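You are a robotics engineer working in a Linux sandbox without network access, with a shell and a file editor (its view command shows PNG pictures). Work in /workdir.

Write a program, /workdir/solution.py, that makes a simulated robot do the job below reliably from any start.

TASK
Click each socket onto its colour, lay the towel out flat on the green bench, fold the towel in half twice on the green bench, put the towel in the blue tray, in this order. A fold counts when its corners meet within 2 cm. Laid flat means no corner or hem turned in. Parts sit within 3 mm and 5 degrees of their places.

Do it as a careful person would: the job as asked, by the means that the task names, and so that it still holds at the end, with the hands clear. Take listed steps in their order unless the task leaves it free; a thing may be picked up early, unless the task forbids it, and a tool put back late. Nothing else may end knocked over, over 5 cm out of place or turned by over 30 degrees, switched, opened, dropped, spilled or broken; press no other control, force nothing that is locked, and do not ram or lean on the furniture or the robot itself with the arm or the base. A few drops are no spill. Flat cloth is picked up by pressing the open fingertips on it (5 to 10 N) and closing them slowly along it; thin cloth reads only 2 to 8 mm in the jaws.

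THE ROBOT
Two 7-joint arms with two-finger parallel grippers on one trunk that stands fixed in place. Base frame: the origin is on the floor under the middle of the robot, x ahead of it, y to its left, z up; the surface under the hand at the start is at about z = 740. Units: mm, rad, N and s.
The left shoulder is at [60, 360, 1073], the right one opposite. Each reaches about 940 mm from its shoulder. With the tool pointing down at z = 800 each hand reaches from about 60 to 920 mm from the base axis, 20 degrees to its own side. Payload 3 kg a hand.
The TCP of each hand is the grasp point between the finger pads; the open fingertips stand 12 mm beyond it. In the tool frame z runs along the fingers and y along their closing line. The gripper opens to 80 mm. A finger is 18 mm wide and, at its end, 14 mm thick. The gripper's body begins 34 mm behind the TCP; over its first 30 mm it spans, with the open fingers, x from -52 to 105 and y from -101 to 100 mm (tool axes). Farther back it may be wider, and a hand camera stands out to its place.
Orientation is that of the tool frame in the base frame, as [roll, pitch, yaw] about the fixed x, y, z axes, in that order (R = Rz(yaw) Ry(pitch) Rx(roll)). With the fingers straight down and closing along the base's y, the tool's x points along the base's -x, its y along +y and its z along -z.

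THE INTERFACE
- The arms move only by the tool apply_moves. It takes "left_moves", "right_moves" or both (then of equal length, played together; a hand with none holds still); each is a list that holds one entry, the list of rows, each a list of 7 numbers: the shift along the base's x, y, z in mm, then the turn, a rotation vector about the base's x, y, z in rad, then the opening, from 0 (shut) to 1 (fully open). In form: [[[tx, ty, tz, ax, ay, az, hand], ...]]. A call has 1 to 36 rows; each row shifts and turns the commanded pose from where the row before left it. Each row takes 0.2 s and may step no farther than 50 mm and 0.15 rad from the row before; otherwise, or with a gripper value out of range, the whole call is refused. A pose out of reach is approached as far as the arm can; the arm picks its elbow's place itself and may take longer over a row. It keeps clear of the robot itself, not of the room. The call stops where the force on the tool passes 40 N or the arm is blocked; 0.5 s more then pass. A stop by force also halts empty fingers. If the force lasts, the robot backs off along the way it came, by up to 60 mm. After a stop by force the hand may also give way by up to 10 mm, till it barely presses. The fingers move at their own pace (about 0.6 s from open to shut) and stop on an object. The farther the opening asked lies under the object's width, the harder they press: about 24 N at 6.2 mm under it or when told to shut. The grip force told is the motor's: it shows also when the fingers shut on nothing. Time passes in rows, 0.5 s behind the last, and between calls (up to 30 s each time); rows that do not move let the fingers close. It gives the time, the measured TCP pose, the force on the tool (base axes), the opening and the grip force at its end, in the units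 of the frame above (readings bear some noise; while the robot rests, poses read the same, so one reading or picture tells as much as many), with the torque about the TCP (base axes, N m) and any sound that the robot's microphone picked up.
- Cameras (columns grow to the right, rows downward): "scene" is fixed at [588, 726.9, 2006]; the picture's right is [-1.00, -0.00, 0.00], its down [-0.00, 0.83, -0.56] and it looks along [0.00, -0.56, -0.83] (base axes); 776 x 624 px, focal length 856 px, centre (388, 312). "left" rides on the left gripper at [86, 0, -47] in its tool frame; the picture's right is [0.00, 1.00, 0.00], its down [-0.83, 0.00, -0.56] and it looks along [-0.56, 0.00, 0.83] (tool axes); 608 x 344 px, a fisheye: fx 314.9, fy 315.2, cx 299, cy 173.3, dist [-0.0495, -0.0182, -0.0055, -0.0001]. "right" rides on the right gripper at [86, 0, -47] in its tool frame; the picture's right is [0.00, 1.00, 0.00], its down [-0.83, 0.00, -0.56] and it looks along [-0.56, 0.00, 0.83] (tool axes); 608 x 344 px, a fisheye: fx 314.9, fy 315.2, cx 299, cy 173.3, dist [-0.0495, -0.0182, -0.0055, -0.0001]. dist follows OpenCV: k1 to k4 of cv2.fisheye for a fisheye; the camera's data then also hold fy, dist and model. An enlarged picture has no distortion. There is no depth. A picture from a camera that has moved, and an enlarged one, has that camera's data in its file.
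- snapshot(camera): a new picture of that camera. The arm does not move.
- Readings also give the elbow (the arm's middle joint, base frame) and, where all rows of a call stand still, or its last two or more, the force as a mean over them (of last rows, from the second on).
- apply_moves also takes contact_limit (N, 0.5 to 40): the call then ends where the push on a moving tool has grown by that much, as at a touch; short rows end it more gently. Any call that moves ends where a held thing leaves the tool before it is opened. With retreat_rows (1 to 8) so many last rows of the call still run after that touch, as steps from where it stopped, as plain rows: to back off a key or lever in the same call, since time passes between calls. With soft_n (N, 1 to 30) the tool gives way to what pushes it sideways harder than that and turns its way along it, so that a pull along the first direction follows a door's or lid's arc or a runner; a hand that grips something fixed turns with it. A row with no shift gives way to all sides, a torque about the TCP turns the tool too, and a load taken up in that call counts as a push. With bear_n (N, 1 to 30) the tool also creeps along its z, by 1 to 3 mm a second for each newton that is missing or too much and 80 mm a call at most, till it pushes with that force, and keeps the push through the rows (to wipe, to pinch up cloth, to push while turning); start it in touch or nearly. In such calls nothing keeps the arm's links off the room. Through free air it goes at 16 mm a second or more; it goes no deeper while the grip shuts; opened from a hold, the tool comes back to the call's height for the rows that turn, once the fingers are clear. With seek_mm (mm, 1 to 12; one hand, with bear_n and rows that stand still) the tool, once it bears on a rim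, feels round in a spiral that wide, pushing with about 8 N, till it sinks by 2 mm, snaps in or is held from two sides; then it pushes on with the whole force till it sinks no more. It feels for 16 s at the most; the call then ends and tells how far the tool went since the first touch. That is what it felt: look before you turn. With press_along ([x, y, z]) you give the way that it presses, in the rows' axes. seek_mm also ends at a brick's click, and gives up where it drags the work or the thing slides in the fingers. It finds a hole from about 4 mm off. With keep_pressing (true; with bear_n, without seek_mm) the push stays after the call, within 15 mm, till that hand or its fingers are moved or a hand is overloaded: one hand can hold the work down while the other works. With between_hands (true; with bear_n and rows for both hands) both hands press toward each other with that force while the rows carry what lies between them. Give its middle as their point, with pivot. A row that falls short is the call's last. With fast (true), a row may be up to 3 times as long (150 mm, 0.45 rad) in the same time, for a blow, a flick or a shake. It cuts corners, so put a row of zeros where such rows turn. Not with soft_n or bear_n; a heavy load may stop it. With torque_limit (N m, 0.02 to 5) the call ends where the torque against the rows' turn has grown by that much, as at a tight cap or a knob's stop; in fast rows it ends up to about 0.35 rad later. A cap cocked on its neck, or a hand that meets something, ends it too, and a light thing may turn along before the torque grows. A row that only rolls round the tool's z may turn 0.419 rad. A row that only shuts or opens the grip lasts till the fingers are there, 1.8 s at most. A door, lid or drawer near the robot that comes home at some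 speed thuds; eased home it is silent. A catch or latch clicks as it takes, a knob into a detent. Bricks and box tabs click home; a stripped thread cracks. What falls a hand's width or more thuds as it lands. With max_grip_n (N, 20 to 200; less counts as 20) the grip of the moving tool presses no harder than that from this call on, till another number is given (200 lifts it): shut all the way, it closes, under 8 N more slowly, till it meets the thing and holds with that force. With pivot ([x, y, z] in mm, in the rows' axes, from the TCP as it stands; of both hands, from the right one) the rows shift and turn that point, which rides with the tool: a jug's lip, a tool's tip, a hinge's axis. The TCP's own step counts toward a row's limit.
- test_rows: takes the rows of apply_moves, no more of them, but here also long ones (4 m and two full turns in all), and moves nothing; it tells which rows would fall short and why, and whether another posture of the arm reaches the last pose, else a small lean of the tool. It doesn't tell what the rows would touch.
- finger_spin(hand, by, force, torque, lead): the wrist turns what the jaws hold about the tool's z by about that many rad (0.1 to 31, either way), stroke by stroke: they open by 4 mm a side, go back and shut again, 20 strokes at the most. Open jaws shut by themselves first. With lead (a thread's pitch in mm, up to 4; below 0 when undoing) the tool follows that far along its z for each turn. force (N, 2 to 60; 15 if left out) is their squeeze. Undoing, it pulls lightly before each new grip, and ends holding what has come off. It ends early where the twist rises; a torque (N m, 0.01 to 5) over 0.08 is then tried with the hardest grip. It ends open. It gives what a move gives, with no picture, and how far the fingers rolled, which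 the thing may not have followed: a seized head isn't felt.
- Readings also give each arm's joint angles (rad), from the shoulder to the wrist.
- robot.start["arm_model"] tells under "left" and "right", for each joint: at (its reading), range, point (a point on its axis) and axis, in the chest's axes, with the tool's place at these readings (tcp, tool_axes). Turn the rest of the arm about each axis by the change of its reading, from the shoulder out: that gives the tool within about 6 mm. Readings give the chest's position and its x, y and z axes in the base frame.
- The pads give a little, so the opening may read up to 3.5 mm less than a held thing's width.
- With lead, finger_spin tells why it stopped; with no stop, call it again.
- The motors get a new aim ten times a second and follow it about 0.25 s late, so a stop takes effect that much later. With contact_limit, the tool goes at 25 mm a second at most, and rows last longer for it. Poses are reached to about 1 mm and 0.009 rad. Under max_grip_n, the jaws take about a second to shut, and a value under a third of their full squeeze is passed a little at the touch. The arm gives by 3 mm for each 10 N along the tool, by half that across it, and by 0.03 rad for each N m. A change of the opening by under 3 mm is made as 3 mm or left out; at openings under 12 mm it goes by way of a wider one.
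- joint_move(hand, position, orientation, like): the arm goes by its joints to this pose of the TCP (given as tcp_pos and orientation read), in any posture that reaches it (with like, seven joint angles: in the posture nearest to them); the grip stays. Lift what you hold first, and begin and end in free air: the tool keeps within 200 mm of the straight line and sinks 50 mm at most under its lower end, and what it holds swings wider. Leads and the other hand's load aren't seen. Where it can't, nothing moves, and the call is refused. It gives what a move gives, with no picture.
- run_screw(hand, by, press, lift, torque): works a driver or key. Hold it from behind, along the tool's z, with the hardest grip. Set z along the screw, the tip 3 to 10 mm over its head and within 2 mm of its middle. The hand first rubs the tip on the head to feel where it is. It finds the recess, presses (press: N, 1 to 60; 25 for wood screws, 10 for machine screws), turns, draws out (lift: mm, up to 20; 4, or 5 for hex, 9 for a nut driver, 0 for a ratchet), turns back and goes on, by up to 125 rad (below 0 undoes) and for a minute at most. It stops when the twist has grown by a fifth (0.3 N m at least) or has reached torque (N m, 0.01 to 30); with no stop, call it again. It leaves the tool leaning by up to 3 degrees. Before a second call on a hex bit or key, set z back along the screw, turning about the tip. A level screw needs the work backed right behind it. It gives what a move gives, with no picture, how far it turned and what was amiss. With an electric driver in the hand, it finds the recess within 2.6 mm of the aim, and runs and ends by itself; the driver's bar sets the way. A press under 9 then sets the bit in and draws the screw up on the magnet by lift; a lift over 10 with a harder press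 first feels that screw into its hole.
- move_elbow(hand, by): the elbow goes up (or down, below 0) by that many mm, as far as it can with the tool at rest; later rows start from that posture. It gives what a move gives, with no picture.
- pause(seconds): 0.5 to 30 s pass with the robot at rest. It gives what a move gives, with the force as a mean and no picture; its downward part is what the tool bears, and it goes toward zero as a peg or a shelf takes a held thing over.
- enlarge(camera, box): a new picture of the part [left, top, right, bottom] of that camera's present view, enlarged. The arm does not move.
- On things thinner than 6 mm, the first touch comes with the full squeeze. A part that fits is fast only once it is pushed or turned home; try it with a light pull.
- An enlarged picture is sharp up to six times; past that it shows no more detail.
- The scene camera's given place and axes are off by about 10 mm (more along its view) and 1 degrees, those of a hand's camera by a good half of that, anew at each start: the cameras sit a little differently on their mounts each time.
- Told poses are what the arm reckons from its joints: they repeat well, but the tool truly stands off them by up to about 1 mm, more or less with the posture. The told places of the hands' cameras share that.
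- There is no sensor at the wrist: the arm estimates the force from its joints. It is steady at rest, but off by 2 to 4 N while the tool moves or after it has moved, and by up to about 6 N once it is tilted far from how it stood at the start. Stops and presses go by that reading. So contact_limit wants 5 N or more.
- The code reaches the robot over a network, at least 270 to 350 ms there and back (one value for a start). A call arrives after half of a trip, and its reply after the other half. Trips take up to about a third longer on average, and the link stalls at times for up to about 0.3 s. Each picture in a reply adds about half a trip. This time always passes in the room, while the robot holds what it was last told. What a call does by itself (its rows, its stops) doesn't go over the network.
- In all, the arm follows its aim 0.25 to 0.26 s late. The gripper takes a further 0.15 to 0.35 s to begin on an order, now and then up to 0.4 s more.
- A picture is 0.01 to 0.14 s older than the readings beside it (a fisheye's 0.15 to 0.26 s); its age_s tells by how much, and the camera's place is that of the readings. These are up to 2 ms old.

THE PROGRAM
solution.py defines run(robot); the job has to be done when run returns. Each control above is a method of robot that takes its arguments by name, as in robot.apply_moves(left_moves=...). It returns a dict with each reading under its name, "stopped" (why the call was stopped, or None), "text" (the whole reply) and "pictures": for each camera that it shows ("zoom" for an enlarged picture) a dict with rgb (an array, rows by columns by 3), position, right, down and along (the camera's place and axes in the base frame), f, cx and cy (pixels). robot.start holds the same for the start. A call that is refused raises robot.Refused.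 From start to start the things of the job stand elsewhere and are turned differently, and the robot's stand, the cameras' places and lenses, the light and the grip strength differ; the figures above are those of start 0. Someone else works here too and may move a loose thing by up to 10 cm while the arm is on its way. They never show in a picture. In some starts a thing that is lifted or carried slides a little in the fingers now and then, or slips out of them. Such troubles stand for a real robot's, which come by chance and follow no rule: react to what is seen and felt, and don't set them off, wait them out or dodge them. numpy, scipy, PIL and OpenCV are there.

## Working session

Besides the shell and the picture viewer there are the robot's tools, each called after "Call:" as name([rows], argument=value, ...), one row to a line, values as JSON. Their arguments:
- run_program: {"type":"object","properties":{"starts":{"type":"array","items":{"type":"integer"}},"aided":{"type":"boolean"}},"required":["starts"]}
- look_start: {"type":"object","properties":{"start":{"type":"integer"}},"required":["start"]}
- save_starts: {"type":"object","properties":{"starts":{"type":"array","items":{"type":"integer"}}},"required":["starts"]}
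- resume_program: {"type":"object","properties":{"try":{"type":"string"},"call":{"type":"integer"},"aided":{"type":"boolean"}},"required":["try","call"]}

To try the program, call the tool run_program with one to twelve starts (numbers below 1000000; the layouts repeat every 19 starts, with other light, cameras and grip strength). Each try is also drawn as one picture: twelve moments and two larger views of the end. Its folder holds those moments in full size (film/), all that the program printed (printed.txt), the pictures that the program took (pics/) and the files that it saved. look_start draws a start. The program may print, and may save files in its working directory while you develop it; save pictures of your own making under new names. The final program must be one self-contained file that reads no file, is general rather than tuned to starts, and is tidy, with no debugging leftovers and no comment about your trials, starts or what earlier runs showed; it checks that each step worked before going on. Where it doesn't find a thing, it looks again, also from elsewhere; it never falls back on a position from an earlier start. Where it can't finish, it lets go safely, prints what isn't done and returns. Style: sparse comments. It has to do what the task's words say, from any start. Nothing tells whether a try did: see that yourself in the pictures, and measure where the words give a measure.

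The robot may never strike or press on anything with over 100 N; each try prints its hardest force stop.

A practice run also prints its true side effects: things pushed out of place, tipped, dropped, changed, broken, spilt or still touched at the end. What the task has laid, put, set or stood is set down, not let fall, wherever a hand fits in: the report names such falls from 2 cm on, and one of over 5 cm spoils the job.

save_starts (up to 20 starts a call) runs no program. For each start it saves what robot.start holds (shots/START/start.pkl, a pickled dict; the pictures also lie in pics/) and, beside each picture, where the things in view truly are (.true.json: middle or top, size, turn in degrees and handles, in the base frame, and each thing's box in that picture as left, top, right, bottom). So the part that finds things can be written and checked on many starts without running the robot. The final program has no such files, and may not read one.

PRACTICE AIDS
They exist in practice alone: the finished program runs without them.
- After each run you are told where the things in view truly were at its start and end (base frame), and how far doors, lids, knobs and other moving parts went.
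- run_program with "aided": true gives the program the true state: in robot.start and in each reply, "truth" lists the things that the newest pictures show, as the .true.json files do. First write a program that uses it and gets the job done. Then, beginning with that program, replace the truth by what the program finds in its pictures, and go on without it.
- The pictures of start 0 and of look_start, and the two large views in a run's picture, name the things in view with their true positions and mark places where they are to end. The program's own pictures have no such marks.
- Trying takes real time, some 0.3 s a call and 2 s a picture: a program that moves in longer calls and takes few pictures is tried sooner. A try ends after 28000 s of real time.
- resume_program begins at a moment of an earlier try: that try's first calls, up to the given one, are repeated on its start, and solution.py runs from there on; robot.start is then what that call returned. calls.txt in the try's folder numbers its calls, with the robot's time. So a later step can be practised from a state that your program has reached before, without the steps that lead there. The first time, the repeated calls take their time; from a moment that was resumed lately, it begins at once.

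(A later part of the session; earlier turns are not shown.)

```bash
cd /workdir; cat src/10_head.py src/50_arms.py
```

```text
"""Clicks the sockets onto their rail, then spreads the towel, folds it twice and lays it in the tray.

Units are mm, rad and N in the robot's base frame.
"""
from itertools import islice, permutations, product, zip_longest

import cv2
import numpy as np
from scipy.ndimage import gaussian_filter1d, minimum_filter1d
from scipy.optimize import least_squares
from scipy.spatial.transform import Rotation

HANDS = ("left", "right")
SIDE = {"left": 1, "right": -1}
BENCH = 740.0
UP = np.array([0.0, 0.0, 1.0])
DOWN = np.diag([-1.0, 1.0, -1.0])
SQUARE = np.array([[1.0, 1], [-1, 1], [-1, -1], [1, -1]])


class Trouble(Exception):
    """A step did not work out; it may be tried again."""


def other_hand(hand):
    return HANDS[hand == "left"]


def rot(vector):
    return Rotation.from_rotvec(vector).as_matrix()


def rotvec(matrix):
    return Rotation.from_matrix(matrix).as_rotvec()


def tool(yaw=0.0, pitch=0.0):
    """Fingers down, turned by yaw; a positive pitch lifts the camera."""
    return rot([0, 0, yaw]) @ rot([0, pitch, 0]) @ DOWN


def norm(v):
    return float(np.linalg.norm(v))


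def unit(v):
    v = np.asarray(v, float)
    return v / (np.linalg.norm(v, axis=-1, keepdims=True) + 1e-12)


def at(xy, z):
    return np.array([xy[0], xy[1], z], float)


def heading(v):
    return float(np.arctan2(v[1], v[0]))


def way(angle):
    return np.array([np.cos(angle), np.sin(angle)])


def across(v):
    return np.array([-v[1], v[0]])


def wrap(angle):
    return (angle + np.pi) % (2 * np.pi) - np.pi


def frame_along(z, x=(1.0, 0.0, 0.0)):
    """A frame with the given z axis whose x axis is as near to x as can be."""
    z = unit(z)
    y = np.cross(z, x)
    if norm(y) < 1e-6:
        y = np.cross(z, [0, 1.0, 0])
    y = unit(y)
    return np.column_stack([np.cross(y, z), y, z])


def turn_between(a, b):
    """The least turn, as a rotation vector, that takes direction a to direction b."""
    return unit(np.cross(a, b)) * np.arccos(np.clip(a @ b, -1, 1))


def box_corners(low, high):
    return np.array([[x, y, z] for x in (low[0], high[0]) for y in (low[1], high[1]) for z in (low[2], high[2])], float)


# ---------------------------------------------------------------- the arms

def bearing(hand, p):
    return heading([p[0] - 60, p[1] - 360 * SIDE[hand]])


def wrist_angle(hand, p, yaw):
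    """The yaw as the wrist would turn to it, and how far that is from the middle of its range."""
    middle = bearing(hand, p) - 0.785 * SIDE[hand]
    return middle + wrap(yaw - middle), abs(wrap(yaw - middle))


def lean_and_yaw(hand, p, axes):
    lean = turn_between(-UP, axes[:, 2])
    return np.r_[lean, wrist_angle(hand, p, heading(-(rot(-lean) @ axes)[:, 0]))[0]]


def skeleton(hand, p, axes):
    """Balls (x, y, z, radius) that stand for an arm with its elbow up, and how far its wrist is from its shoulder."""
    shoulder = np.array([60.0, 360 * SIDE[hand], 1073])
    flange = p - 207 * axes[:, 2]
    wrist = flange + 88 * unit(np.cross(axes[:, 2], np.cross(shoulder - flange, axes[:, 2])))
    span = norm(wrist - shoulder)
    along = np.clip((span ** 2 + 327 ** 2 - 393 ** 2) / (2 * span), -327, 327)
    frame = frame_along(wrist - shoulder, UP)
    elbow = shoulder + frame @ [np.sqrt(327 ** 2 - along ** 2), 0, along]
    limbs = ((p + axes @ [0, -75, -65], p + axes @ [0, 75, -65], 32), (p, p + axes @ [85, 0, -80], 30),
             (p - 130 * axes[:, 2], p - 230 * axes[:, 2], 55), (flange, wrist, 62), (wrist, elbow, 72), (elbow, shoulder, 70))
    return np.concatenate([np.c_[np.linspace(a, b, 8), [radius] * 8] for a, b, radius in limbs]), span


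def in_reach(hand, p, axes, margin=0.0):
    return 228 + margin < skeleton(hand, p, axes)[1] < 703 - margin


def eased(hand, p, axes):
    """The pose, leaned as little as will do, so that the wrist is neither too far from the shoulder nor too near."""
    hinge = at(across(way(bearing(hand, p))), 0)
    for lean in sorted(np.arange(-0.7, 0.71, 0.05), key=abs):
        if 245 < skeleton(hand, p, rot(lean * hinge) @ axes)[1] < 690:
            return p, rot(lean * hinge) @ axes
    return p, axes


def arms_apart(poses):
    """The least distance between the arms at these poses."""
    a, b = (skeleton(hand, *poses[hand][:2])[0] for hand in HANDS)
    return (np.linalg.norm(a[:, None, :3] - b[:, :3], axis=2) - a[:, 3:] - b[:, 3]).min()


def clearance(p, axes, opening, obstacles):
    """The least distance of the gripper from the bench and from a cloud of points."""
    gap = opening / 2
    boxes = np.array([[[-9, gap, -20], [9, gap + 15, 12.5]], [[-13, gap, -34], [13, gap + 30, -17]],
                      [[-24, 0, -150], [24, 102, -34]], [[-52, 0, -150], [-24, 50, -49]],
                      [[24, 0, -150], [96, 30, -50]], [[24, 0, -150], [106, 30, -62]]])
    local = (obstacles - p) @ axes
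    local[:, 1] = np.abs(local[:, 1])
    outside = np.maximum(np.maximum(boxes[:, :1] - local, local - boxes[:, 1:]), 0)
    corners = np.concatenate([box_corners(low * [1, 0, 1] - high * [0, 1, 0], high) for low, high in boxes])
    return min(np.linalg.norm(outside, axis=2).min(initial=99), (p + corners @ axes.T)[:, 2].min() - BENCH + 3)


class Arms:
    """Both arms and the cameras. A goal is (position, axes, opening in mm); None or nothing keeps what is."""

    def __init__(self, robot):
        self.robot, self.now = robot, robot.start
        self.opening = {hand: min(80.0, self.width(hand)) for hand in HANDS}
        self.mounts = {camera: np.zeros(6) for camera in ("scene",) + HANDS}
        self.eyes = {}
        for hand in HANDS:
            p, axes = self.pose(hand)
            eye, eye_axes = camera_pose(robot.start["pictures"][hand])
            self.eyes[hand] = (axes.T @ (eye - p), axes.T @ eye_axes)

    def pose(self, hand):
        return self.tcp(hand), Rotation.from_euler("xyz", self.now[hand + "_orientation"]).as_matrix()

    def tcp(self, hand):
        return np.array(self.now[hand + "_tcp_pos"], float)

    def width(self, hand):
        return self.now[hand + "_gripper_width"]

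    def plan(self, goals, step):
        goals = {hand: g if isinstance(g, list) else [g] for hand, g in goals.items()}
        state = {hand: (*self.pose(hand), self.opening[hand]) for hand in goals}
        rows = {hand: [] for hand in goals}
        for legs in zip(*goals.values()):
            spans, count = {}, 1
            for hand, leg in zip(goals, legs):
                old = state[hand]
                new = state[hand] = tuple(o if n is None else n for o, n in zip(old, (*leg, None, None, None)))
                a, b = lean_and_yaw(hand, *old[:2]), lean_and_yaw(hand, *new[:2])
                spans[hand] = (new[0] - old[0], a, b)
                count = max(count, norm(new[0] - old[0]) / step, (norm(b[:3] - a[:3]) + abs(b[3] - a[3])) / 0.14)
            count = int(np.ceil(count))
            for hand, (shift, a, b) in spans.items():
                turns = [rot(q[:3]) @ tool(q[3]) for q in np.linspace(a, b, count + 1)]
                rows[hand] += [[*shift / count, *rotvec(s @ r.T), state[hand][2] / 80] for r, s in zip(turns, turns[1:])]
        return rows

    def play(self, rows, **options):
        """Plays the rows; gives the reason if they were stopped."""
        for first in range(0, len(next(iter(rows.values()))), 36):
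            part = {hand: [[float(x) for x in row] for row in r[first:first + 36]] for hand, r in rows.items()}
            self.now = self.robot.apply_moves(**{hand + "_moves": [r] for hand, r in part.items()}, **options)
            self.opening.update({hand: 80 * r[-1][6] for hand, r in part.items()})
            if self.now["stopped"]:
                return self.now["stopped"]
        return None

    def move(self, goals, step=45.0, **options):
        return self.play(self.plan(goals, step), **options)

    def go(self, hand, *goals, step=45.0):
        """A move of one hand that has to arrive."""
        self.travel({hand: list(goals)}, step)

    def travel(self, goals, step=45.0):
        ends = {hand: [goal[0] for goal in legs if goal[0] is not None][-1] for hand, legs in goals.items()}
        for _ in range(2):
            stopped = self.move(goals, step)
            miss = max(norm(self.tcp(hand) - end) for hand, end in ends.items())
            if stopped or miss < 3 or miss > 20:
                break
            goals = {hand: (end,) for hand, end in ends.items()}
        if stopped or miss > 6:
            raise Trouble(f"a hand did not get through: {stopped or 'out of reach'}")

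    def grip(self, hands, openings, **options):
        return self.play({hand: [[0] * 6 + [o / 80] for o in openings] for hand in hands}, **options)

    def wait(self, seconds):
        self.now = self.robot.pause(seconds=seconds)

    def reaches(self, hand, *goals):
        """Whether the last goal is in reach by way of the others."""
        steps = np.array(self.plan({hand: list(goals)}, 45.0)[hand])
        rows = []
        for part in np.array_split(steps, min(len(steps), 36)):
            turn = np.linalg.multi_dot([np.eye(3)] + [rot(row[3:6]) for row in part[::-1]])
            rows.append([float(x) for x in (*part[:, :3].sum(0), *rotvec(turn), 1)])
        try:
            return "would fall short" not in self.robot.test_rows(**{hand + "_moves": [rows]})["text"]
        except self.robot.Refused:
            return False

    def rise(self, hand, z):
        if self.tcp(hand)[2] < z:
            self.move({hand: (at(self.tcp(hand), z),)})

    def park(self, *hands):
        """Takes hands up and aside, out of each other's way."""
        self.move({hand: [(at(self.tcp(hand), max(self.tcp(hand)[2], BENCH + 150)),),
                          (at((400, 560 * SIDE[hand]), BENCH + 330), tool(), 80)] for hand in hands})

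    def straighten(self, hand):
        """Brings an arm whose elbow has wandered back to the upright posture; the hand has to be in free air."""
        p, axes = self.pose(hand)
        joints, side, aim = self.now[hand + "_joint angles"], SIDE[hand], bearing(hand, p)
        elbow = skeleton(hand, p, axes)[0][39, :3]
        if norm(elbow - self.now[hand + "_elbow"]) < 60 and abs(joints[2]) < 1.2:
            return
        lean = np.arctan2((elbow[:2] - [60, 360 * side]) @ way(aim), elbow[2] - 1073) - 0.255
        like = [-side * aim, lean, 0, joints[3], 0, np.pi - lean - joints[3], side * (lean_and_yaw(hand, p, axes)[3] - aim)]
        try:
            self.now = self.robot.joint_move(hand=hand, position=p.tolist(), orientation=self.now[hand + "_orientation"],
                                             like=[float(q) for q in like])
        except self.robot.Refused as refused:
            note("REFUSED", refused)
            self.now = self.robot.move_elbow(hand=hand, by=300)
        note("straightened", hand, np.array(joints), np.array(self.now[hand + "_joint angles"]), norm(elbow - self.now[hand + "_elbow"]))

    def viewpoint(self, hand, point, yaw, pitch, distance):
        """The pose from which the hand's camera looks straight at a point."""
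        axes = tool(yaw, pitch)
        eye, eye_axes = self.eyes[hand]
        return point - axes @ (eye + distance * eye_axes[:, 2]), axes

    def look(self, camera, point, radius):
        """An enlarged picture of a ball round a point, with the fingers marked as hiding what is behind them."""
        picture = self.robot.start["pictures"][camera]
        eye, eye_axes = camera_pose(picture)
        if camera in HANDS:
            p, axes = self.pose(camera)
            eye, eye_axes = p + axes @ self.eyes[camera][0], axes @ self.eyes[camera][1]
        q = (point - eye) @ eye_axes
        off = np.arctan2(norm(q[:2]), q[2])
        off = off * (1 + picture["dist"][0] * off ** 2) if camera in HANDS else np.tan(off)
        size = np.array(picture["rgb"].shape[1::-1])
        half = picture["f"] * np.arctan2(radius, norm(q))
        middle = np.clip([picture["cx"], picture["cy"]] + picture["f"] * off * unit(q[:2]), 10, size - 10)
        box = np.r_[np.maximum(middle - half, 0), np.minimum(middle + half, size)]
        reply = self.robot.enlarge(camera=camera, box=[int(b) for b in box])
        view = View(reply["pictures"]["zoom"], camera, self.mounts[camera])
        if camera in HANDS:
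            gap, margin = self.width(camera) / 2, 0.5 if self.mounts[camera].any() else 6.0
            finger = np.r_[box_corners([-9 - margin, gap - margin, -20], [9 + margin, gap + 15 + margin, 12 + margin]),
                           box_corners([-14, gap + 10, -40], [14, gap + 36, -34])]
            for side in (1, -1):
                view.hide(p + finger * [1, side, 1] @ axes.T)
        return view
```

```bash
cd /workdir; cat src/70_cloth.py src/75_tray.py src/90_run.py; cat dev/x22.py; cat dev/rv.sh; cat dev/xt.py
```

```text
# ---------------------------------------------------------------- seeing the towel

CLOTH = BENCH + 1.5
TOWEL = 372.0


def cloth_evidence(rgb):
    """Positive on the red towel, negative on the green bench and the blue tray."""
    r, g, b = np.moveaxis(rgb, -1, 0)
    red = np.clip((r - np.maximum(g, b)) / (r + g + 12) / 0.08, -1, 1)
    return np.where(red > 0, red * ramp((g - b) / (np.abs(r - b) + 6), 0.45, 0.3), red)


def largest_part(mask):
    outlines = cv2.findContours(np.uint8(mask), cv2.RETR_EXTERNAL, cv2.CHAIN_APPROX_NONE)[0]
    return max(outlines, key=cv2.contourArea)[:, 0] if outlines else np.zeros((1, 2), np.int32)


def even_outline(points):
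    """A closed outline, anticlockwise and smoothed, with a point to each mm."""
    points = gaussian_filter1d(points, 1.5, axis=0, mode="wrap")
    if cv2.contourArea(np.float32(points), True) < 0:
        points = points[::-1]
    points = np.r_[points, points[:1]]
    run = np.r_[0, np.cumsum(np.linalg.norm(np.diff(points, axis=0), axis=1))]
    return np.column_stack([np.interp(np.arange(0, run[-1] + 1e-9), run, points[:, k]) for k in (0, 1)])


class Tip:
    """A place where the towel sticks out; crisp is the chance that it is one of the towel's own corners."""

    def __init__(self, outline, k, crisp):
        self.outline, self.xy, self.crisp = np.roll(outline, -k, 0), outline[k], crisp

    def beside(self, run):
        """The outline's point so far anticlockwise from the tip, and the way out of the towel there."""
        return self.outline[run], -across(unit(self.outline[run + 14] - self.outline[run - 14]))


class Towel:
    """The towel's footprint: what all views agree that it covers."""

    def __init__(self, views, middle, left_out=(), z=CLOTH):
        self.grid = grid = Grid(middle - 400, middle + 400, 1.0)
        self.maps = [view.flatten(grid, z) for view in views]
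        self.evidence = np.array([np.where(free > 0.9, cloth_evidence(rgb), 0) for rgb, free in self.maps])
        covered = (self.evidence > 0.5).any(0) & ~(self.evidence < 0).any(0)
        for outline in left_out:
            covered &= ~grid.paint(outline)
        self.outline = even_outline(grid.place(largest_part(cv2.morphologyEx(np.uint8(covered), cv2.MORPH_OPEN, disc(1)))))
        self.mask = grid.paint(self.outline)
        self.share = self.mask.sum() / TOWEL ** 2
        self.middle = grid.xy[self.mask].mean(0)
        if self.share > 0.05:
            self.fit_sides()
            self.measure_lift()

    def measure_lift(self):
        """How far the views differ: along the outline, little at a flat hem; at the corners, as a rough height in mm."""
        disputed = self.grid.xy[(self.evidence > 0.3).any(0) & (self.evidence < -0.3).any(0)]
        self.curls = (np.linalg.norm(self.corners[:, None] - disputed, axis=2) < 35).sum(1) / 40
        along = unit(np.roll(self.outline, -4, 0) - np.roll(self.outline, 4, 0))
        beyond = self.outline[:, None] - across(along.T).T[:, None] * np.arange(0.5, 14)[:, None]
        column, row = np.moveaxis(np.clip(np.round(self.grid.pixel(beyond)).astype(int), 0, len(self.mask) - 1), -1, 0)
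        self.lift = np.sort((self.evidence[:, row, column] > 0).sum(2), axis=0)[-2]

    def fit_sides(self):
        """Fits four straight sides; side k runs anticlockwise from corner k to the next."""
        middle, size, degrees = cv2.minAreaRect(np.float32(self.outline))
        rough = Rectangle(middle, np.radians(degrees), np.array(size) / 2).outline()
        ways = unit(np.roll(rough, -1, 0) - rough)
        self.nearest = np.array([(self.outline - c) @ across(w) for c, w in zip(rough, ways)]).argmin(0)
        lines = []
        for k in range(4):
            points = self.outline[self.nearest == k]
            points = points if len(points) > 20 else np.linspace(rough[k], rough[(k + 1) % 4], 9)
            vx, vy, x, y = cv2.fitLine(np.float32(points), cv2.DIST_L1, 0, 0.01, 0.01).ravel()
            along = np.array([vx, vy]) * np.sign(ways[k] @ [vx, vy])
            lines.append((-across(along), np.array([x, y])) if along @ ways[k] > 0.9 else (-across(ways[k]), rough[k]))
        self.normals = np.array([normal for normal, _ in lines], float)
        offsets = np.array([normal @ point for normal, point in lines])
        self.corners = np.array([np.linalg.solve(self.normals[[k - 1, k]], offsets[[k - 1, k]]) for k in range(4)])
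        self.lengths = np.linalg.norm(np.roll(self.corners, -1, 0) - self.corners, axis=1)
        self.gaps = np.linalg.norm(self.corners[:, None] - self.outline, axis=2).min(1)
        astray = np.abs(self.outline @ self.normals.T - offsets).min(1)
        astray *= np.linalg.norm(self.corners[:, None] - self.outline, axis=2).min(0) > 45
        self.astray = np.array([astray[self.nearest == k].max(initial=0) for k in range(4)])

    def facing(self, direction):
        """The side that looks most nearly this way."""
        return int((self.normals @ direction).argmax())

    def on_side(self, k):
        """The outline's point at the middle of a side."""
        k %= 4
        aim = (self.corners[k] + self.corners[(k + 1) % 4]) / 2
        near = self.outline[np.argsort(np.linalg.norm(self.outline - aim, axis=1))[:25]]
        return aim + self.normals[k] * np.median((near - aim) @ self.normals[k])

    def is_oblong(self, k, length, breadth, slack, gap):
        """Whether it is a clean rectangle whose side k has this length."""
        return (np.abs(np.roll(self.lengths, -k) - [length, breadth] * 2).max() < slack
                and max(self.gaps.max(), self.astray.max()) < gap)

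    def corner_tip(self, k):
        return Tip(self.outline, int(np.linalg.norm(self.outline - self.corners[k % 4], axis=1).argmin()), 1.0)

    def tips(self):
        def angles(reach):
            ahead, behind = (np.roll(self.outline, n, 0) - self.outline for n in (-reach, reach))
            return (np.arctan2(behind[:, 1], behind[:, 0]) - np.arctan2(ahead[:, 1], ahead[:, 0])) % (2 * np.pi)

        close, angle, wide = angles(8), angles(22), angles(45)
        found = []
        for k in np.flatnonzero((angle == minimum_filter1d(angle, 41, mode="wrap")) & (angle < 2.6)):
            lift = max(self.lift.take(k + side * np.arange(6, 41), mode="wrap").mean() for side in (-1, 1))
            odds = 3.8 - 2.8 * max(close[k] - 1.9, 0) - 1.1 * abs(wide[k] - 1.6) - 1.6 * np.log1p(lift)
            found.append(Tip(self.outline, k, 1 / (1 + np.exp(-odds))))
        return found

    def still_at(self, view, xy):
        """Whether a new picture shows the outline round a place as it was."""
        rgb, free = view.flatten(self.grid, CLOTH)
        seen = (free > 0.9) & (np.linalg.norm(self.grid.xy - xy, axis=2) < 50)
        evidence = cloth_evidence(rgb[seen])
        return np.where(self.mask[seen], evidence < -0.3, evidence > 0.3).sum() < 0.1 * seen.sum() + 50


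# ---------------------------------------------------------------- the tray

TRAY = np.array([130.0, 130.0])
RIM = BENCH + 30


class Tray:
    """The tray, which the right hand slides aside for the towel's sake and later back."""

    def __init__(self, arms):
        self.arms = arms
        self.place = None
        self.moved, self.turned = np.zeros(2), 0.0

    def overlook(self, xy, yaw=0.9, pitch=0.4, radius=520):
        arms = self.arms
        p, axes = arms.viewpoint("right", at(xy, BENCH), yaw, pitch, 430)
        arms.move({"right": [(at(arms.tcp("right"), max(arms.tcp("right")[2], BENCH + 150)),), (p, axes, 80)]})
        return arms.look("right", at(xy, BENCH), radius)

    def find(self, xy):
        for shift in ((0, 0), (0, -200), (200, 0), (0, 300)):
            spot = np.array(xy) + shift
            for _ in range(3):
                view = self.overlook(spot)
                grid = Grid(spot - 420, spot + 420, 3.0)
                rgb, free = view.flatten(grid, RIM)
                place, score = grid.find_rectangle((likeness(rgb, 5) - bench_likeness(rgb)) * free, TRAY,
                                                   np.radians(np.arange(-45, 45, 1.0)))
                note("tray", place.middle, place.angle * 57.3, score)
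                if score < 0.22:
                    break
                if norm(place.middle - spot) < 90 and score > 0.35:
                    self.place = place
                    return view
                spot = place.middle
        raise Trouble("the tray was not found")

    def has_strayed(self, views, grid):
        """Whether the pictures show much of the tray's blue away from its place."""
        maps = [view.flatten(grid, BENCH + 5) for view in views]
        blue = sum(likeness(rgb, 5) * free for rgb, free in maps) / (sum(free for _, free in maps) + 0.3)
        return ((blue > 0.6) & (self.place.outside(grid.xy) > 20)).sum() * grid.cell ** 2 > 3000

    def slide(self, shift, turn):
        """Slides it, then looks how far it went; tries again if that is not near enough."""
        arms = self.arms
        goal = self.moved + shift, self.turned + turn
        for _ in range(4):
            shift, turn, before = goal[0] - self.moved, goal[1] - self.turned, self.place
            if norm(shift) < 15 and abs(turn) < 0.12:
                return
            try:
                held = self.pull(shift, turn)
            except Trouble as trouble:
                note("TROUBLE", trouble)
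                held = False
            arms.grip(["right"], [26])
            arms.rise("right", RIM + 100)
            self.find(before.middle + held * shift)
            arms.straighten("right")
            if held:
                self.moved = self.moved + self.place.middle - before.middle
                self.turned += turn + wrap(4 * (self.place.angle - before.angle - turn)) / 4
        raise Trouble("the tray could not be slid into place")

    def pull(self, shift, turn):
        """Takes the tray by a wall and pulls it along; tells whether the wall was in the fingers."""
        arms, place = self.arms, self.place
        paths = []
        for normal, side in product(np.r_[place.axes.T, -place.axes.T], (1, -1)):
            arm, yaw = at(normal * (TRAY[0] - 2), 0), heading(normal) + side * np.pi / 2
            paths.append([(at(place.middle + t * shift, RIM - 6) + rot(t * t * turn * UP) @ arm, tool(yaw + t * t * turn))
                          for t in np.linspace(0, 1, 6)])
        path = min(paths, key=lambda path: max(abs(skeleton("right", *pose)[1] - 500) / 50
                                               + wrist_angle("right", pose[0], lean_and_yaw("right", *pose)[3])[1] for pose in path))
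        p, axes = path[0]
        arms.go("right", (p + 120 * UP, axes, 26), (p + 30 * UP,))
        if arms.move({"right": (p,)}, step=5, contact_limit=9):
            return False
        arms.grip(["right"], [0] * 3)
        note("wall", arms.width("right"))
        if arms.width("right") < 0.8:
            return False
        arms.move({"right": [(p + UP, axes) for p, axes in path[1:]]}, step=15)
        return True


# ---------------------------------------------------------------- the job

def run(robot):
    arms = Arms(robot)
    sockets = SocketJob(arms)
    try:
        sockets.run()
    except Trouble as trouble:
        print(f"Not done: the sockets ({trouble}) and the towel.")
    else:
        towel = TowelJob(arms, sockets.rail, sockets.board)
        for name, step in (("the towel", towel.run), ("putting the tray back", towel.return_tray)):
            try:
                step()
            except Trouble as trouble:
                print(f"Not done: {name} ({trouble}).")
    arms.park(*HANDS)
def tow(job,packet,P):
    arms,tray=job.arms,job.tray
    k = packet.facing(SECOND_LAY); out = packet.normals[k]; W=P['W']; kind=P.get('kind','scoop')
    base=packet.on_side(k)+P.get('along',0)*across(out)
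    if kind=='scoop':
        station = {"right": (at(base - (W/2-P.get('o',5)) * out, TOUCH), rot(at(P['tilt'] * across(out), 0)) @ tool(heading(out) + np.pi / 2))}
        job.hover(station,W); job.touch(station,W)
        gaps = np.r_[[W] * 3, np.arange(W - 4, 8, -4), [0] * 4]
        creep = np.r_[0, 0, -np.diff(np.maximum(gaps, 6))[:-1]] / 2*P.get('creep',1)
        arms.play({"right": [[*-c * out, 0, 0, 0, 0, gap / 80] for c, gap in zip(creep, gaps)]}, bear_n=P['N'])
        job.tighten(['right']); turn=np.pi/2
    else:
        turn=np.pi; station={'right':(at(base-P['inside']*out,TOUCH),tool(heading(out)+turn,-P['tilt']))}
        job.hover(station,W); job.pinch(station,W,tries=1)
    arms.look('right',at(base-20*out,745),60); arms.look('scene',at(packet.middle,745),160); note("spine", arms.width("right"),truth(job))
    C=np.array(towel_truth(job)['own_corners']); note('u',((C[:,:2]-packet.on_side(k))@-out),'v',(C[:,:2]-packet.on_side(k))@across(out))
    if not P.get('go'): return
    into = min(np.r_[tray.place.axes.T, -tray.place.axes.T], key=lambda axis: axis[1])
    p = arms.tcp("right")
    tail, stations = p[:2] - 100 * out, []
    for q in [p + 12 * UP] + [at(tray.place.middle + along * into, TOUCH + height)
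                              for along, height in P.get('path',((-260, 25), (-170, 60), (-60, 60), (40, 40), (66, 14)))]:
        for r in np.linspace(p, q, int(norm(q - p) / 20) + 2)[1:]:
            tail = r[:2] + 100 * unit(tail - r[:2])
            stations.append({"right": (r, tool(heading(r[:2] - tail) + turn))})
        p = q
    job.carry(*stations[:-8]); arms.look('scene',at(arms.tcp('right'),760),220)
    job.carry(*stations[-8:])
    arms.grip(["right"], [30])
    arms.rise("right", BENCH + 120)
    job.check_in_tray()
def run(robot):
    arms,job=restore(robot); note('VARIANT',P)
    tow(job,stub(job),P)
#!/bin/bash
# rv.sh exp.py "dict(...)" : resumed experiment with parameters
cd /workdir; (cat dev/xt.py dev/states.txt; echo "P=$2"; cat dev/$1) > dev/t.py; dev/build.sh dev/t.py >/dev/null
def towel_truth(job):
    t=[t for t in (job.arms.robot.truth or []) if t['name']=='towel']
    return t[0] if t else None
def truth(job,towel=None):
    t=towel_truth(job)
    if not t: return ''
    C=np.array(t['own_corners']); D=np.linalg.norm(C[:,None]-C,axis=2)
    return 'open %.2f z %s d %s'%(t['lies_open'],(C[:,2]-740).astype(int).tolist(),[int(D[i,j]) for i,j in ((0,1),(1,2),(2,3),(3,0),(0,2),(1,3))])
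def label(job,tip):
    t=towel_truth(job)
    if not t: return ''
    d=np.linalg.norm(np.array(t['own_corners'])[:,:2]-tip.xy,axis=1); return '%d:%d'%(d.argmin(),d.min())
STYLES=((15,15,1.571,40),(13,13,-0.785,44))
def STYLE(job,towel):
    return STYLES[int(job.variant%2)] if towel.share>0.45 else STYLES[1]
```

```bash
cd /workdir; cat dev/pk.py; python3 dev/pk.py '057_*' all; cat dev/x24.py; cat dev/state.py dev/stub.py dev/lr.sh dev/hooks.py
```

```text
exec(open('/workdir/dev/ld.py').read())
import re
def one(run,n):
    return load(f'{run}/v{n:03d}_*')[0]
def corners(run,n): return np.array(tw(one(run,n))['own_corners'])
def offs(C,u,v):
    P=np.c_[C[:,:2]@u,C[:,:2]@v]; P-=P.mean(0); D=np.linalg.norm(C[:,None]-C,axis=2)
    return 'u %s v %s z %s max %d pairs %d'%(P[:,0].round().astype(int),P[:,1].round().astype(int),(C[:,2]-740).astype(int),D.max(),max(D[0,1],D[2,3],D[0,3],D[1,2]))
for d in sorted(glob.glob('/workdir/runs/'+sys.argv[1])):
    run=os.path.basename(d); L=open(d+'/log.txt').read().split('\n')
    last=0; flat=None; st=None
    for i,l in enumerate(L):
        m=re.search(r' v(\d+)_',l)
        if m: last=int(m.group(1))
        if l.startswith('## fold 1'): flat=last; st=None
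        if l.startswith('## fold 2'):
            C0=corners(run,flat); C=corners(run,last); B=np.argsort(C0[:,0])[:2]; T=np.argsort(C0[:,0])[2:]
            B=B[np.argsort(C[B,0])]; T=T[np.argsort(C[T,0])]; st=1; pin=[]; strip=C
        if l.startswith('pinched') and st: pin.append(l[8:])
        if l.startswith('STATE') and st==1:
            st=None
            if len(pin)!=1 and len(sys.argv)<3: continue
            C=corners(run,last); order=[T[0],B[0],B[1],T[1]]
            if C[T[0],2]+C[B[0],2]<0: pass
            P=towel_of([one(run,n) for n in range(last-3,last+1)]); k=P.facing(SECOND_LAY); u=-P.normals[k]; v=P.normals[(k+1)%4]
            print(run[9:],last,*pin,offs(C[order],u,v),P.lengths.round().astype(int),P.gaps.round().astype(int)); st=2
        if l.startswith('IN TRAY') and st==2:
            C=corners(run,last); P=Towel([one(run,last-1),one(run,last)],mid_of([one(run,last)]),z=CLOTH+5); k=P.facing([0,-1]); u=-P.normals[k]; v=P.normals[(k+1)%4]
            print('      tray',offs(C[order],u,v),P.lengths.round().astype(int),P.gaps.round().astype(int)); st=None
380 127 (3.40) u [  5   7 -11   0] v [  4   4 -17   8] z [15  1  4  1] max 28 pairs 28 [191 186 188 184] [5 4 4 6]
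      tray u [ -3  11 -10   2] v [  5   2 -15   7] z [16  5  9  5] max 27 pairs 27 [ 96 379 100 381] [ 1  1 15  1]
381 125 (3.80) u [ 0  5  2 -8] v [ 1 -3 -1  3] z [7 7 7 1] max 16 pairs 12 [191 183 186 182] [5 2 4 5]
      tray u [-16   5   4   7] v [ 1 -3  0  3] z [10 13 12  5] max 23 pairs 23 [190 187 177 184] [4 4 2 1]
383 246 (6.00) u [-4  5  4 -5] v [ 3 -2 -4  3] z [5 3 1 1] max 11 pairs 11 [191 182 185 183] [5 6 2 4]
      tray u [-20   4   8   8] v [ 3 -1 -3  1] z [10  7  7  5] max 28 pairs 28 [194 180 177 182] [6 5 0 3]
393 115 (5.70) u [-6  4  5 -3] v [ 4 -2  0 -2] z [12  4  3  1] max 14 pairs 14 [189 188 187 188] [3 7 4 6]
393 173 (3.00) (3.50) u [  2   6   5 -13] v [ 1 -1 -3  2] z [10  4  2  1] max 19 pairs 19 [189 186 186 184] [2 3 4 2]
396 124 (4.20) u [  5   7   2 -14] v [ 0 -4 -1  5] z [7 5 2 1] max 23 pairs 20 [189 183 183 182] [4 4 4 2]
      tray u [-17   7   5   5] v [ 7 -7 -2  2] z [13 14  7  5] max 26 pairs 26 [193 187 185 186] [6 2 3 3]
398 138 (3.10) (12.10) u [ -7  12  12 -17] v [ 11   7 -20   1] z [3 1 1 1] max 35 pairs 34 [202 196 183 191] [ 4 24  8  1]
398 170 (3.10) (2.70) (3.10) u [ 168  166 -167 -167] v [ 0 -4  1  3] z [4 1 5 7] max 349 pairs 349 [200 253 204 376] [44  4  2 40]
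405 102 (4.20) u [  3   6   6 -15] v [ 3 -4 -7  8] z [4 3 1 1] max 24 pairs 24 [188 183 189 186] [8 5 7 2]
      tray u [-17   6   6   6] v [ 8 -4 -5  2] z [9 8 7 5] max 26 pairs 25 [194 185 182 183] [7 3 3 3]
410 99 (3.10) (3.10) (5.20) u [  3   6   3 -13] v [-2 -2 -2  5] z [12  2  1  1] max 20 pairs 20 [194 183 187 188] [7 3 3 3]
      tray u [-14   6   7   1] v [ 0 -1 -1  2] z [17  7  5  5] max 24 pairs 22 [190 187 186 190] [4 4 3 3]
413 105 (3.80) u [ -4   8  12 -15] v [ 4  0  2 -6] z [ 8 11  1  3] max 29 pairs 29 [ 79 650  86 660] [2 8 8 4]
413 163 (3.50) u [ 0  6  3 -8] v [ 2  3  0 -5] z [4 4 2 1] max 16 pairs 12 [ 73 639  92 665] [2 0 4 9]
      tray u [-1  1  0  1] v [ 1 -1  0  1] z [9 8 7 5] max 4 pairs 4 [193 186 181 188] [7 5 1 2]
def f2(job,strip,P):
    arms=job.arms; spine=strip.facing(FIRST_LAY); out=strip.normals[(spine+2)%4]
    station={"left": job.on_hem("left", strip, spine + 2, P['L'], 0.2), "right": job.on_hem("right", strip, spine, 9, 0.06)}
    course = edge_course(np.array([job.near_edge - 38, job.middle[1] + 137]), SECOND_LAY)
    stations = job.fold_stations(station, strip.normals[(spine + 1) % 4], course)
    hem=at(strip.on_side(spine+2),743); hinge=at(across(out),0); V=P['V']
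    job.hover({'left':(station['left'][0]+at(30*out,0),station['left'][1]),'right':station['right']},52)
    job.touch({'right':station['right']},P['W']); job.pinch({'right':station['right']},P['W'],double=['right'])
    p,axes=arms.pose('right'); q=station['left'][0]
    arms.move({'right':(p+at(P['i']*out,P['h']),rot(-P['t']*hinge)@axes),'left':(None,None,V)},step=15); arms.look('left',hem+15*UP,60)
    arms.go('left',(at(q,HOVER),),(q+20*UP,),(q+P['z']*UP,),step=15); arms.look('left',hem+15*UP,50)
    arms.grip(['left'],[*np.arange(V,0,-P.get('dw',8)),0,0,0]); job.tighten(['left']); arms.look('left',hem+15*UP,50)
    note('pinched both',[arms.width(h) for h in HANDS])
    job.carry(*stations[:1]); arms.look("scene", at(strip.middle, 830), 200); note("hangs", [arms.width(hand) for hand in HANDS], truth(job))
    C=np.array(towel_truth(job)['own_corners'])
    if P.get('lay',0) and np.linalg.norm(C[:,None]-C,axis=2).max()<75:
        job.carry(*stations[1:9]); job.carry(*stations[9:], step=20); job.release(HANDS, SECOND_LAY)
        arms.look('scene',at(job.middle,745),200); note('PACKET',truth(job)); C=np.array(towel_truth(job)['own_corners'])[:,:2]; C-=C.mean(0); note('u',C@-SECOND_LAY,'v',C@across(SECOND_LAY))
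def run(robot):
    arms,job=restore(robot); note('VARIANT',P)
    f2(job,stub(job),P)
# state.py run:call ... -> prints a restore() for resumed experiments
import sys,re,glob,pickle,numpy as np
sys.path.insert(0,'/workdir/dev'); from layouts import things
S=[]
for arg in sys.argv[1:]:
    run,call=arg.split(':'); call=int(call); s=int(run.split('start')[1]); d=things(s%19)
    m={}
    for f in sorted(glob.glob(f'/workdir/runs/{run}/v*_views_round.pkl'))[:4]:
        x=pickle.load(open(f,'rb')); m[x['camera']]=x['mount'].tolist()
    log=open(f'/workdir/runs/{run}/log.txt').read()
    b=[float(x) for x in re.search(r'^bench (\S+) (\S+)',log,re.M).groups()]
    k=re.search(r'^  #%d '%(call+1),log,re.M); head=log[:k.start()] if k else log
    tr=re.findall(r'^tray (\S+) (\S+)',head,re.M); t=float(re.findall(r' t=(\d+)',head)[-1])
    r=d['socket rail']; bd=d['socket board']
    S.append(dict(t=t,m=m,rail=(r['centre'][:2],r['yaw']),board=(bd['centre'][:2],bd['yaw']),b=b,tr=[(eval(a),float(c)) for a,c in (tr[0],tr[-1])],name=arg))
print(f'''
STATES={S}
def restore(robot):
    S=min(STATES,key=lambda S:abs(S['t']-robot.start['clock'])); note('RESUMED',S['name'],robot.start['clock'])
    robot.start=dict(robot.start); robot.start['pictures']=dict(robot.start.get('pictures') or {{}})
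    for c in ('scene',)+HANDS:
        if c not in robot.start['pictures']: robot.start['pictures'][c]=robot._r.snapshot(camera=c)['pictures'][c]
    arms=Arms(robot); arms.mounts.update({{k:np.array(v) for k,v in S['m'].items()}})
    job=TowelJob(arms,Rail(np.array(S['rail'][0]+[766.]),rot([0,0,np.radians(S['rail'][1]+90)])),Rectangle(S['board'][0],np.radians(S['board'][1]+90),(170,90)))
    job.near_edge,job.left_limit=S['b']; job.variant=STATES.index(S); (a,u),(b,v)=S['tr']
    job.tray.place=Rectangle(b,np.radians(v),TRAY); job.tray.moved=job.tray.place.middle-a; job.tray.turned=np.radians(v-u)
    return arms,job
''')
# stub.py run:call ... -> the towel as last surveyed before that call
exec(open('/workdir/dev/ld.py').read())
import re
out={}
for arg in sys.argv[1:]:
    run,call=arg.split(':'); log=open(f'/workdir/runs/{run}/log.txt').read()
    ns=[int(n) for c,n in re.findall(r'#(\d+) v(\d+)_views_round',log) if int(c)<=int(call)][-4:]
    T=towel_of([load(f'{run}/v{n:03d}_*')[0] for n in ns])
    out[arg]={k:np.round(getattr(T,k),4 if k=='normals' else 1).tolist() for k in ('outline','normals','corners','middle','lengths')}
print('STUBS=',out)
print('''
class Stub(Towel):
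    def __init__(s,d): s.__dict__.update({k:np.array(v) for k,v in d.items()})
    def still_at(s,*a): return True
def stub(job): return Stub(STUBS[STATES[job.variant]['name']])
''')
#!/bin/bash
# the last n resumed tries, briefly
cd /workdir; for d in $(ls -d runs/* | tail -${1:-1}); do echo "== $d $(tail -1 $d/log.txt)"; grep -vE '^  #|^RESUMED|^real' $d/log.txt | cut -c1-${2:-200}; done; date


# ======== development hooks
import pickle as _pk, time as _time, traceback as _tb
_LOG = open('log.txt', 'w'); _N = [0, 0]; _T0 = _time.time()
def _fmt(x):
    if isinstance(x, np.ndarray): return str(np.round(x.astype(float), 2 if np.abs(x).max(initial=0) < 4 else 1).tolist()).replace(' ', '')
    if isinstance(x, (float, np.floating)): return '%.2f' % x
    if isinstance(x, (list, tuple)): return '(' + ' '.join(_fmt(y) for y in x) + ')'
    return str(x)
def note(*a): print(*[_fmt(x) for x in a], file=_LOG, flush=True)
class _Spy:
    def __init__(s, r): s._r = r; s.start = r.start; s.Refused = r.Refused; s.truth = r.start.get('truth'); s.pic = None
    def __getattr__(s, name):
        def call(**kw):
            out = getattr(s._r, name)(**kw); _N[0] += 1
            if out.get('clock',0)>globals().get('HARD_CAP',1e9): raise KeyboardInterrupt('HARD CAP')
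            if out.get('truth'): s.truth = out['truth']
            if name == 'enlarge': s.pic = out['pictures']['zoom']
            elif name == 'test_rows': note('  #%d test' % _N[0], out['text'][:260].replace('\n', ' '))
            else:
                hs = [h for h in HANDS if h + '_moves' in kw or kw.get('hand') == h] or HANDS
                note('  #%d t=%.0f' % (_N[0], out['clock']), name if name != 'apply_moves' else len(kw[hs[0] + '_moves'][0]), {k: v for k, v in kw.items() if 'moves' not in k} or '',
                     *[(h[0], np.array(out[h + '_tcp_pos']), np.round(out[h + '_wrist_force']).astype(int).tolist(), out[h + '_gripper_width'], round(out[h + '_grip_force'])) for h in hs],
                     (out['stopped'] or '')[:150], out.get('heard', '') or '',
                     *['| ' + l[:300] for l in out['text'].split('\n') if l.strip() and not l.startswith(('clock', 'left_', 'right_', 'chest', 'left joints', 'right joints', 'stopped', 'heard', 'truth'))][:3])
            return out
        return call
_look = Arms.look
def _look2(self, camera, point, radius):
    import sys
    v = _look(self, camera, point, radius); _N[1] += 1; v.name = 'v%03d_%s' % (_N[1], sys._getframe(1).f_code.co_name.strip('<>'))
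    pic = dict(self.robot.pic); pic['rgb'] = cv2.imencode('.png', pic['rgb'])[1]
    _pk.dump(dict(pic=pic, camera=camera, mount=self.mounts[camera].copy(), free=np.packbits(v.free > 0.5), truth=self.robot.truth,
                  now={k: x for k, x in self.now.items() if k not in ('pictures', 'arm_model')}), open(v.name + '.pkl', 'wb'))
    note('  #%d %s %s' % (_N[0], v.name, camera))
    return v
Arms.look = _look2
_run = run
def run(robot):
    try: _run(_Spy(robot))
    except KeyboardInterrupt: note('HARD CAP')
    except Exception: note(_tb.format_exc()); print(_tb.format_exc()[-400:])
    note('real time', _time.time() - _T0)
```

```bash
cd /workdir; ls runs | tail -15; ls runs/057_start405 runs/057_start405/* | head -120 | tr '\n' ' '; grep -n "##\|spine\|arch\|IN TRAY\|hangs" runs/057_start405/printed.txt | tail -20; tail -45 runs/057_start405/calls.txt
```

```text
054_start408
055_start408
056_start408
057_start380
057_start381
057_start383
057_start393
057_start396
057_start398
057_start401
057_start405
057_start409
057_start410
057_start413
057_start416
runs/057_start405/calls.txt runs/057_start405/film.png runs/057_start405/log.txt runs/057_start405/printed.txt runs/057_start405/solution.py runs/057_start405/v001_find_rail.pkl runs/057_start405/v002_find_rail.pkl runs/057_start405/v003_views_of.pkl runs/057_start405/v004_views_of.pkl runs/057_start405/v005_views_of.pkl runs/057_start405/v006_views_of.pkl runs/057_start405/v007_views_of.pkl runs/057_start405/v008_views_of.pkl runs/057_start405/v009_views_of.pkl runs/057_start405/v010_views_of.pkl runs/057_start405/v011_views_of.pkl runs/057_start405/v012_views_of.pkl runs/057_start405/v013_views_of.pkl runs/057_start405/v014_views_of.pkl runs/057_start405/v015_views_of.pkl runs/057_start405/v016_views_of.pkl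 runs/057_start405/v017_views_of.pkl runs/057_start405/v018_views_of.pkl runs/057_start405/v019_views_of.pkl runs/057_start405/v020_views_of.pkl runs/057_start405/v021_views_of.pkl runs/057_start405/v022_views_of.pkl runs/057_start405/v023_handle.pkl runs/057_start405/v024_in_hand.pkl runs/057_start405/v025_find_stud.pkl runs/057_start405/v026_check_seat.pkl runs/057_start405/v027_check_seat.pkl runs/057_start405/v028_handle.pkl runs/057_start405/v029_in_hand.pkl runs/057_start405/v030_find_stud.pkl runs/057_start405/v031_check_seat.pkl runs/057_start405/v032_handle.pkl runs/057_start405/v033_in_hand.pkl runs/057_start405/v034_find_stud.pkl runs/057_start405/v035_check_seat.pkl runs/057_start405/v036_handle.pkl runs/057_start405/v037_in_hand.pkl runs/057_start405/v038_find_stud.pkl runs/057_start405/v039_check_seat.pkl runs/057_start405/v040_handle.pkl runs/057_start405/v041_in_hand.pkl runs/057_start405/v042_find_stud.pkl runs/057_start405/v043_check_seat.pkl runs/057_start405/v044_handle.pkl runs/057_start405/v045_in_hand.pkl runs/057_start405/v046_find_stud.pkl runs/057_start405/v047_check_seat.pkl runs/057_start405/v048_handle.pkl runs/057_start405/v049_in_hand.pkl runs/057_start405/v050_find_stud.pkl runs/057_start405/v051_check_seat.pkl runs/057_start405/v052_handle.pkl runs/057_start405/v053_views_of.pkl runs/057_start405/v054_views_of.pkl runs/057_start405/v055_handle.pkl runs/057_start405/v056_in_hand.pkl runs/057_start405/v057_find_stud.pkl runs/057_start405/v058_check_seat.pkl runs/057_start405/v059_check_seat.pkl runs/057_start405/v060_views_of.pkl runs/057_start405/v061_views_of.pkl runs/057_start405/v062_views_of.pkl runs/057_start405/v063_views_of.pkl runs/057_start405/v064_views_of.pkl runs/057_start405/v065_views_of.pkl runs/057_start405/v066_views_round.pkl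 runs/057_start405/v067_views_round.pkl runs/057_start405/v068_views_round.pkl runs/057_start405/v069_views_round.pkl runs/057_start405/v070_overlook.pkl runs/057_start405/v071_overlook.pkl runs/057_start405/v072_views_round.pkl runs/057_start405/v073_views_round.pkl runs/057_start405/v074_views_round.pkl runs/057_start405/v075_views_round.pkl runs/057_start405/v076_views_round.pkl runs/057_start405/v077_views_round.pkl runs/057_start405/v078_views_round.pkl runs/057_start405/v079_views_round.pkl runs/057_start405/v080_views_round.pkl runs/057_start405/v081_views_round.pkl runs/057_start405/v082_views_round.pkl runs/057_start405/v083_views_round.pkl runs/057_start405/v084_views_round.pkl runs/057_start405/v085_views_round.pkl runs/057_start405/v086_views_round.pkl runs/057_start405/v087_views_round.pkl runs/057_start405/v088_genexpr.pkl runs/057_start405/v089_genexpr.pkl runs/057_start405/v090_views_round.pkl runs/057_start405/v091_views_round.pkl runs/057_start405/v092_views_round.pkl runs/057_start405/v093_views_round.pkl runs/057_start405/v094_genexpr.pkl runs/057_start405/v095_genexpr.pkl runs/057_start405/v096_take_both_layers.pkl runs/057_start405/v097_take_both_layers.pkl runs/057_start405/v098_fold_again.pkl runs/057_start405/v099_views_round.pkl runs/057_start405/v100_views_round.pkl runs/057_start405/v101_views_round.pkl runs/057_start405/v102_views_round.pkl runs/057_start405/v103_overlook.pkl runs/057_start405/v104_genexpr.pkl runs/057_start405/v105_scoop.pkl runs/057_start405/v106_overlook.pkl runs/057_start405/v107_overlook.pkl runs/057_start405/v108_near_views.pkl runs/057_start405/v109_near_views.pkl runs/057_start405/v110_overlook.pkl runs/057_start405/v111_overlook.pkl runs/057_start405/v112_run.pkl  runs/057_start405: calls.txt 348 662.7 s apply_moves
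349 664.5 s apply_moves
350 665.9 s apply_moves
351 668.1 s apply_moves
352 668.4 s enlarge
353 668.9 s enlarge
354 672.3 s apply_moves
355 672.6 s enlarge
356 673.1 s enlarge
357 677.3 s apply_moves
358 681.1 s apply_moves
359 681.5 s enlarge
360 685.5 s apply_moves
361 685.8 s enlarge
362 687.4 s apply_moves
363 688.9 s apply_moves
364 694.0 s apply_moves
365 694.4 s enlarge
366 700.7 s apply_moves
367 702.1 s apply_moves
368 703.5 s apply_moves
369 706.5 s apply_moves
370 706.8 s enlarge
371 712.4 s apply_moves
372 712.7 s enlarge
373 716.2 s apply_moves
374 716.5 s enlarge
375 724.7 s apply_moves
376 725.8 s apply_moves
377 726.1 s enlarge
378 727.5 s apply_moves
379 729.3 s apply_moves
380 734.5 s apply_moves
381 734.8 s enlarge
382 738.8 s apply_moves
383 741.0 s apply_moves
384 742.8 s apply_moves
385 745.6 s apply_moves
386 747.0 s apply_moves
387 748.4 s apply_moves
388 751.6 s apply_moves
389 752.0 s enlarge
390 755.6 s joint_move
391 758.6 s apply_moves
392 759.0 s enlarge
```

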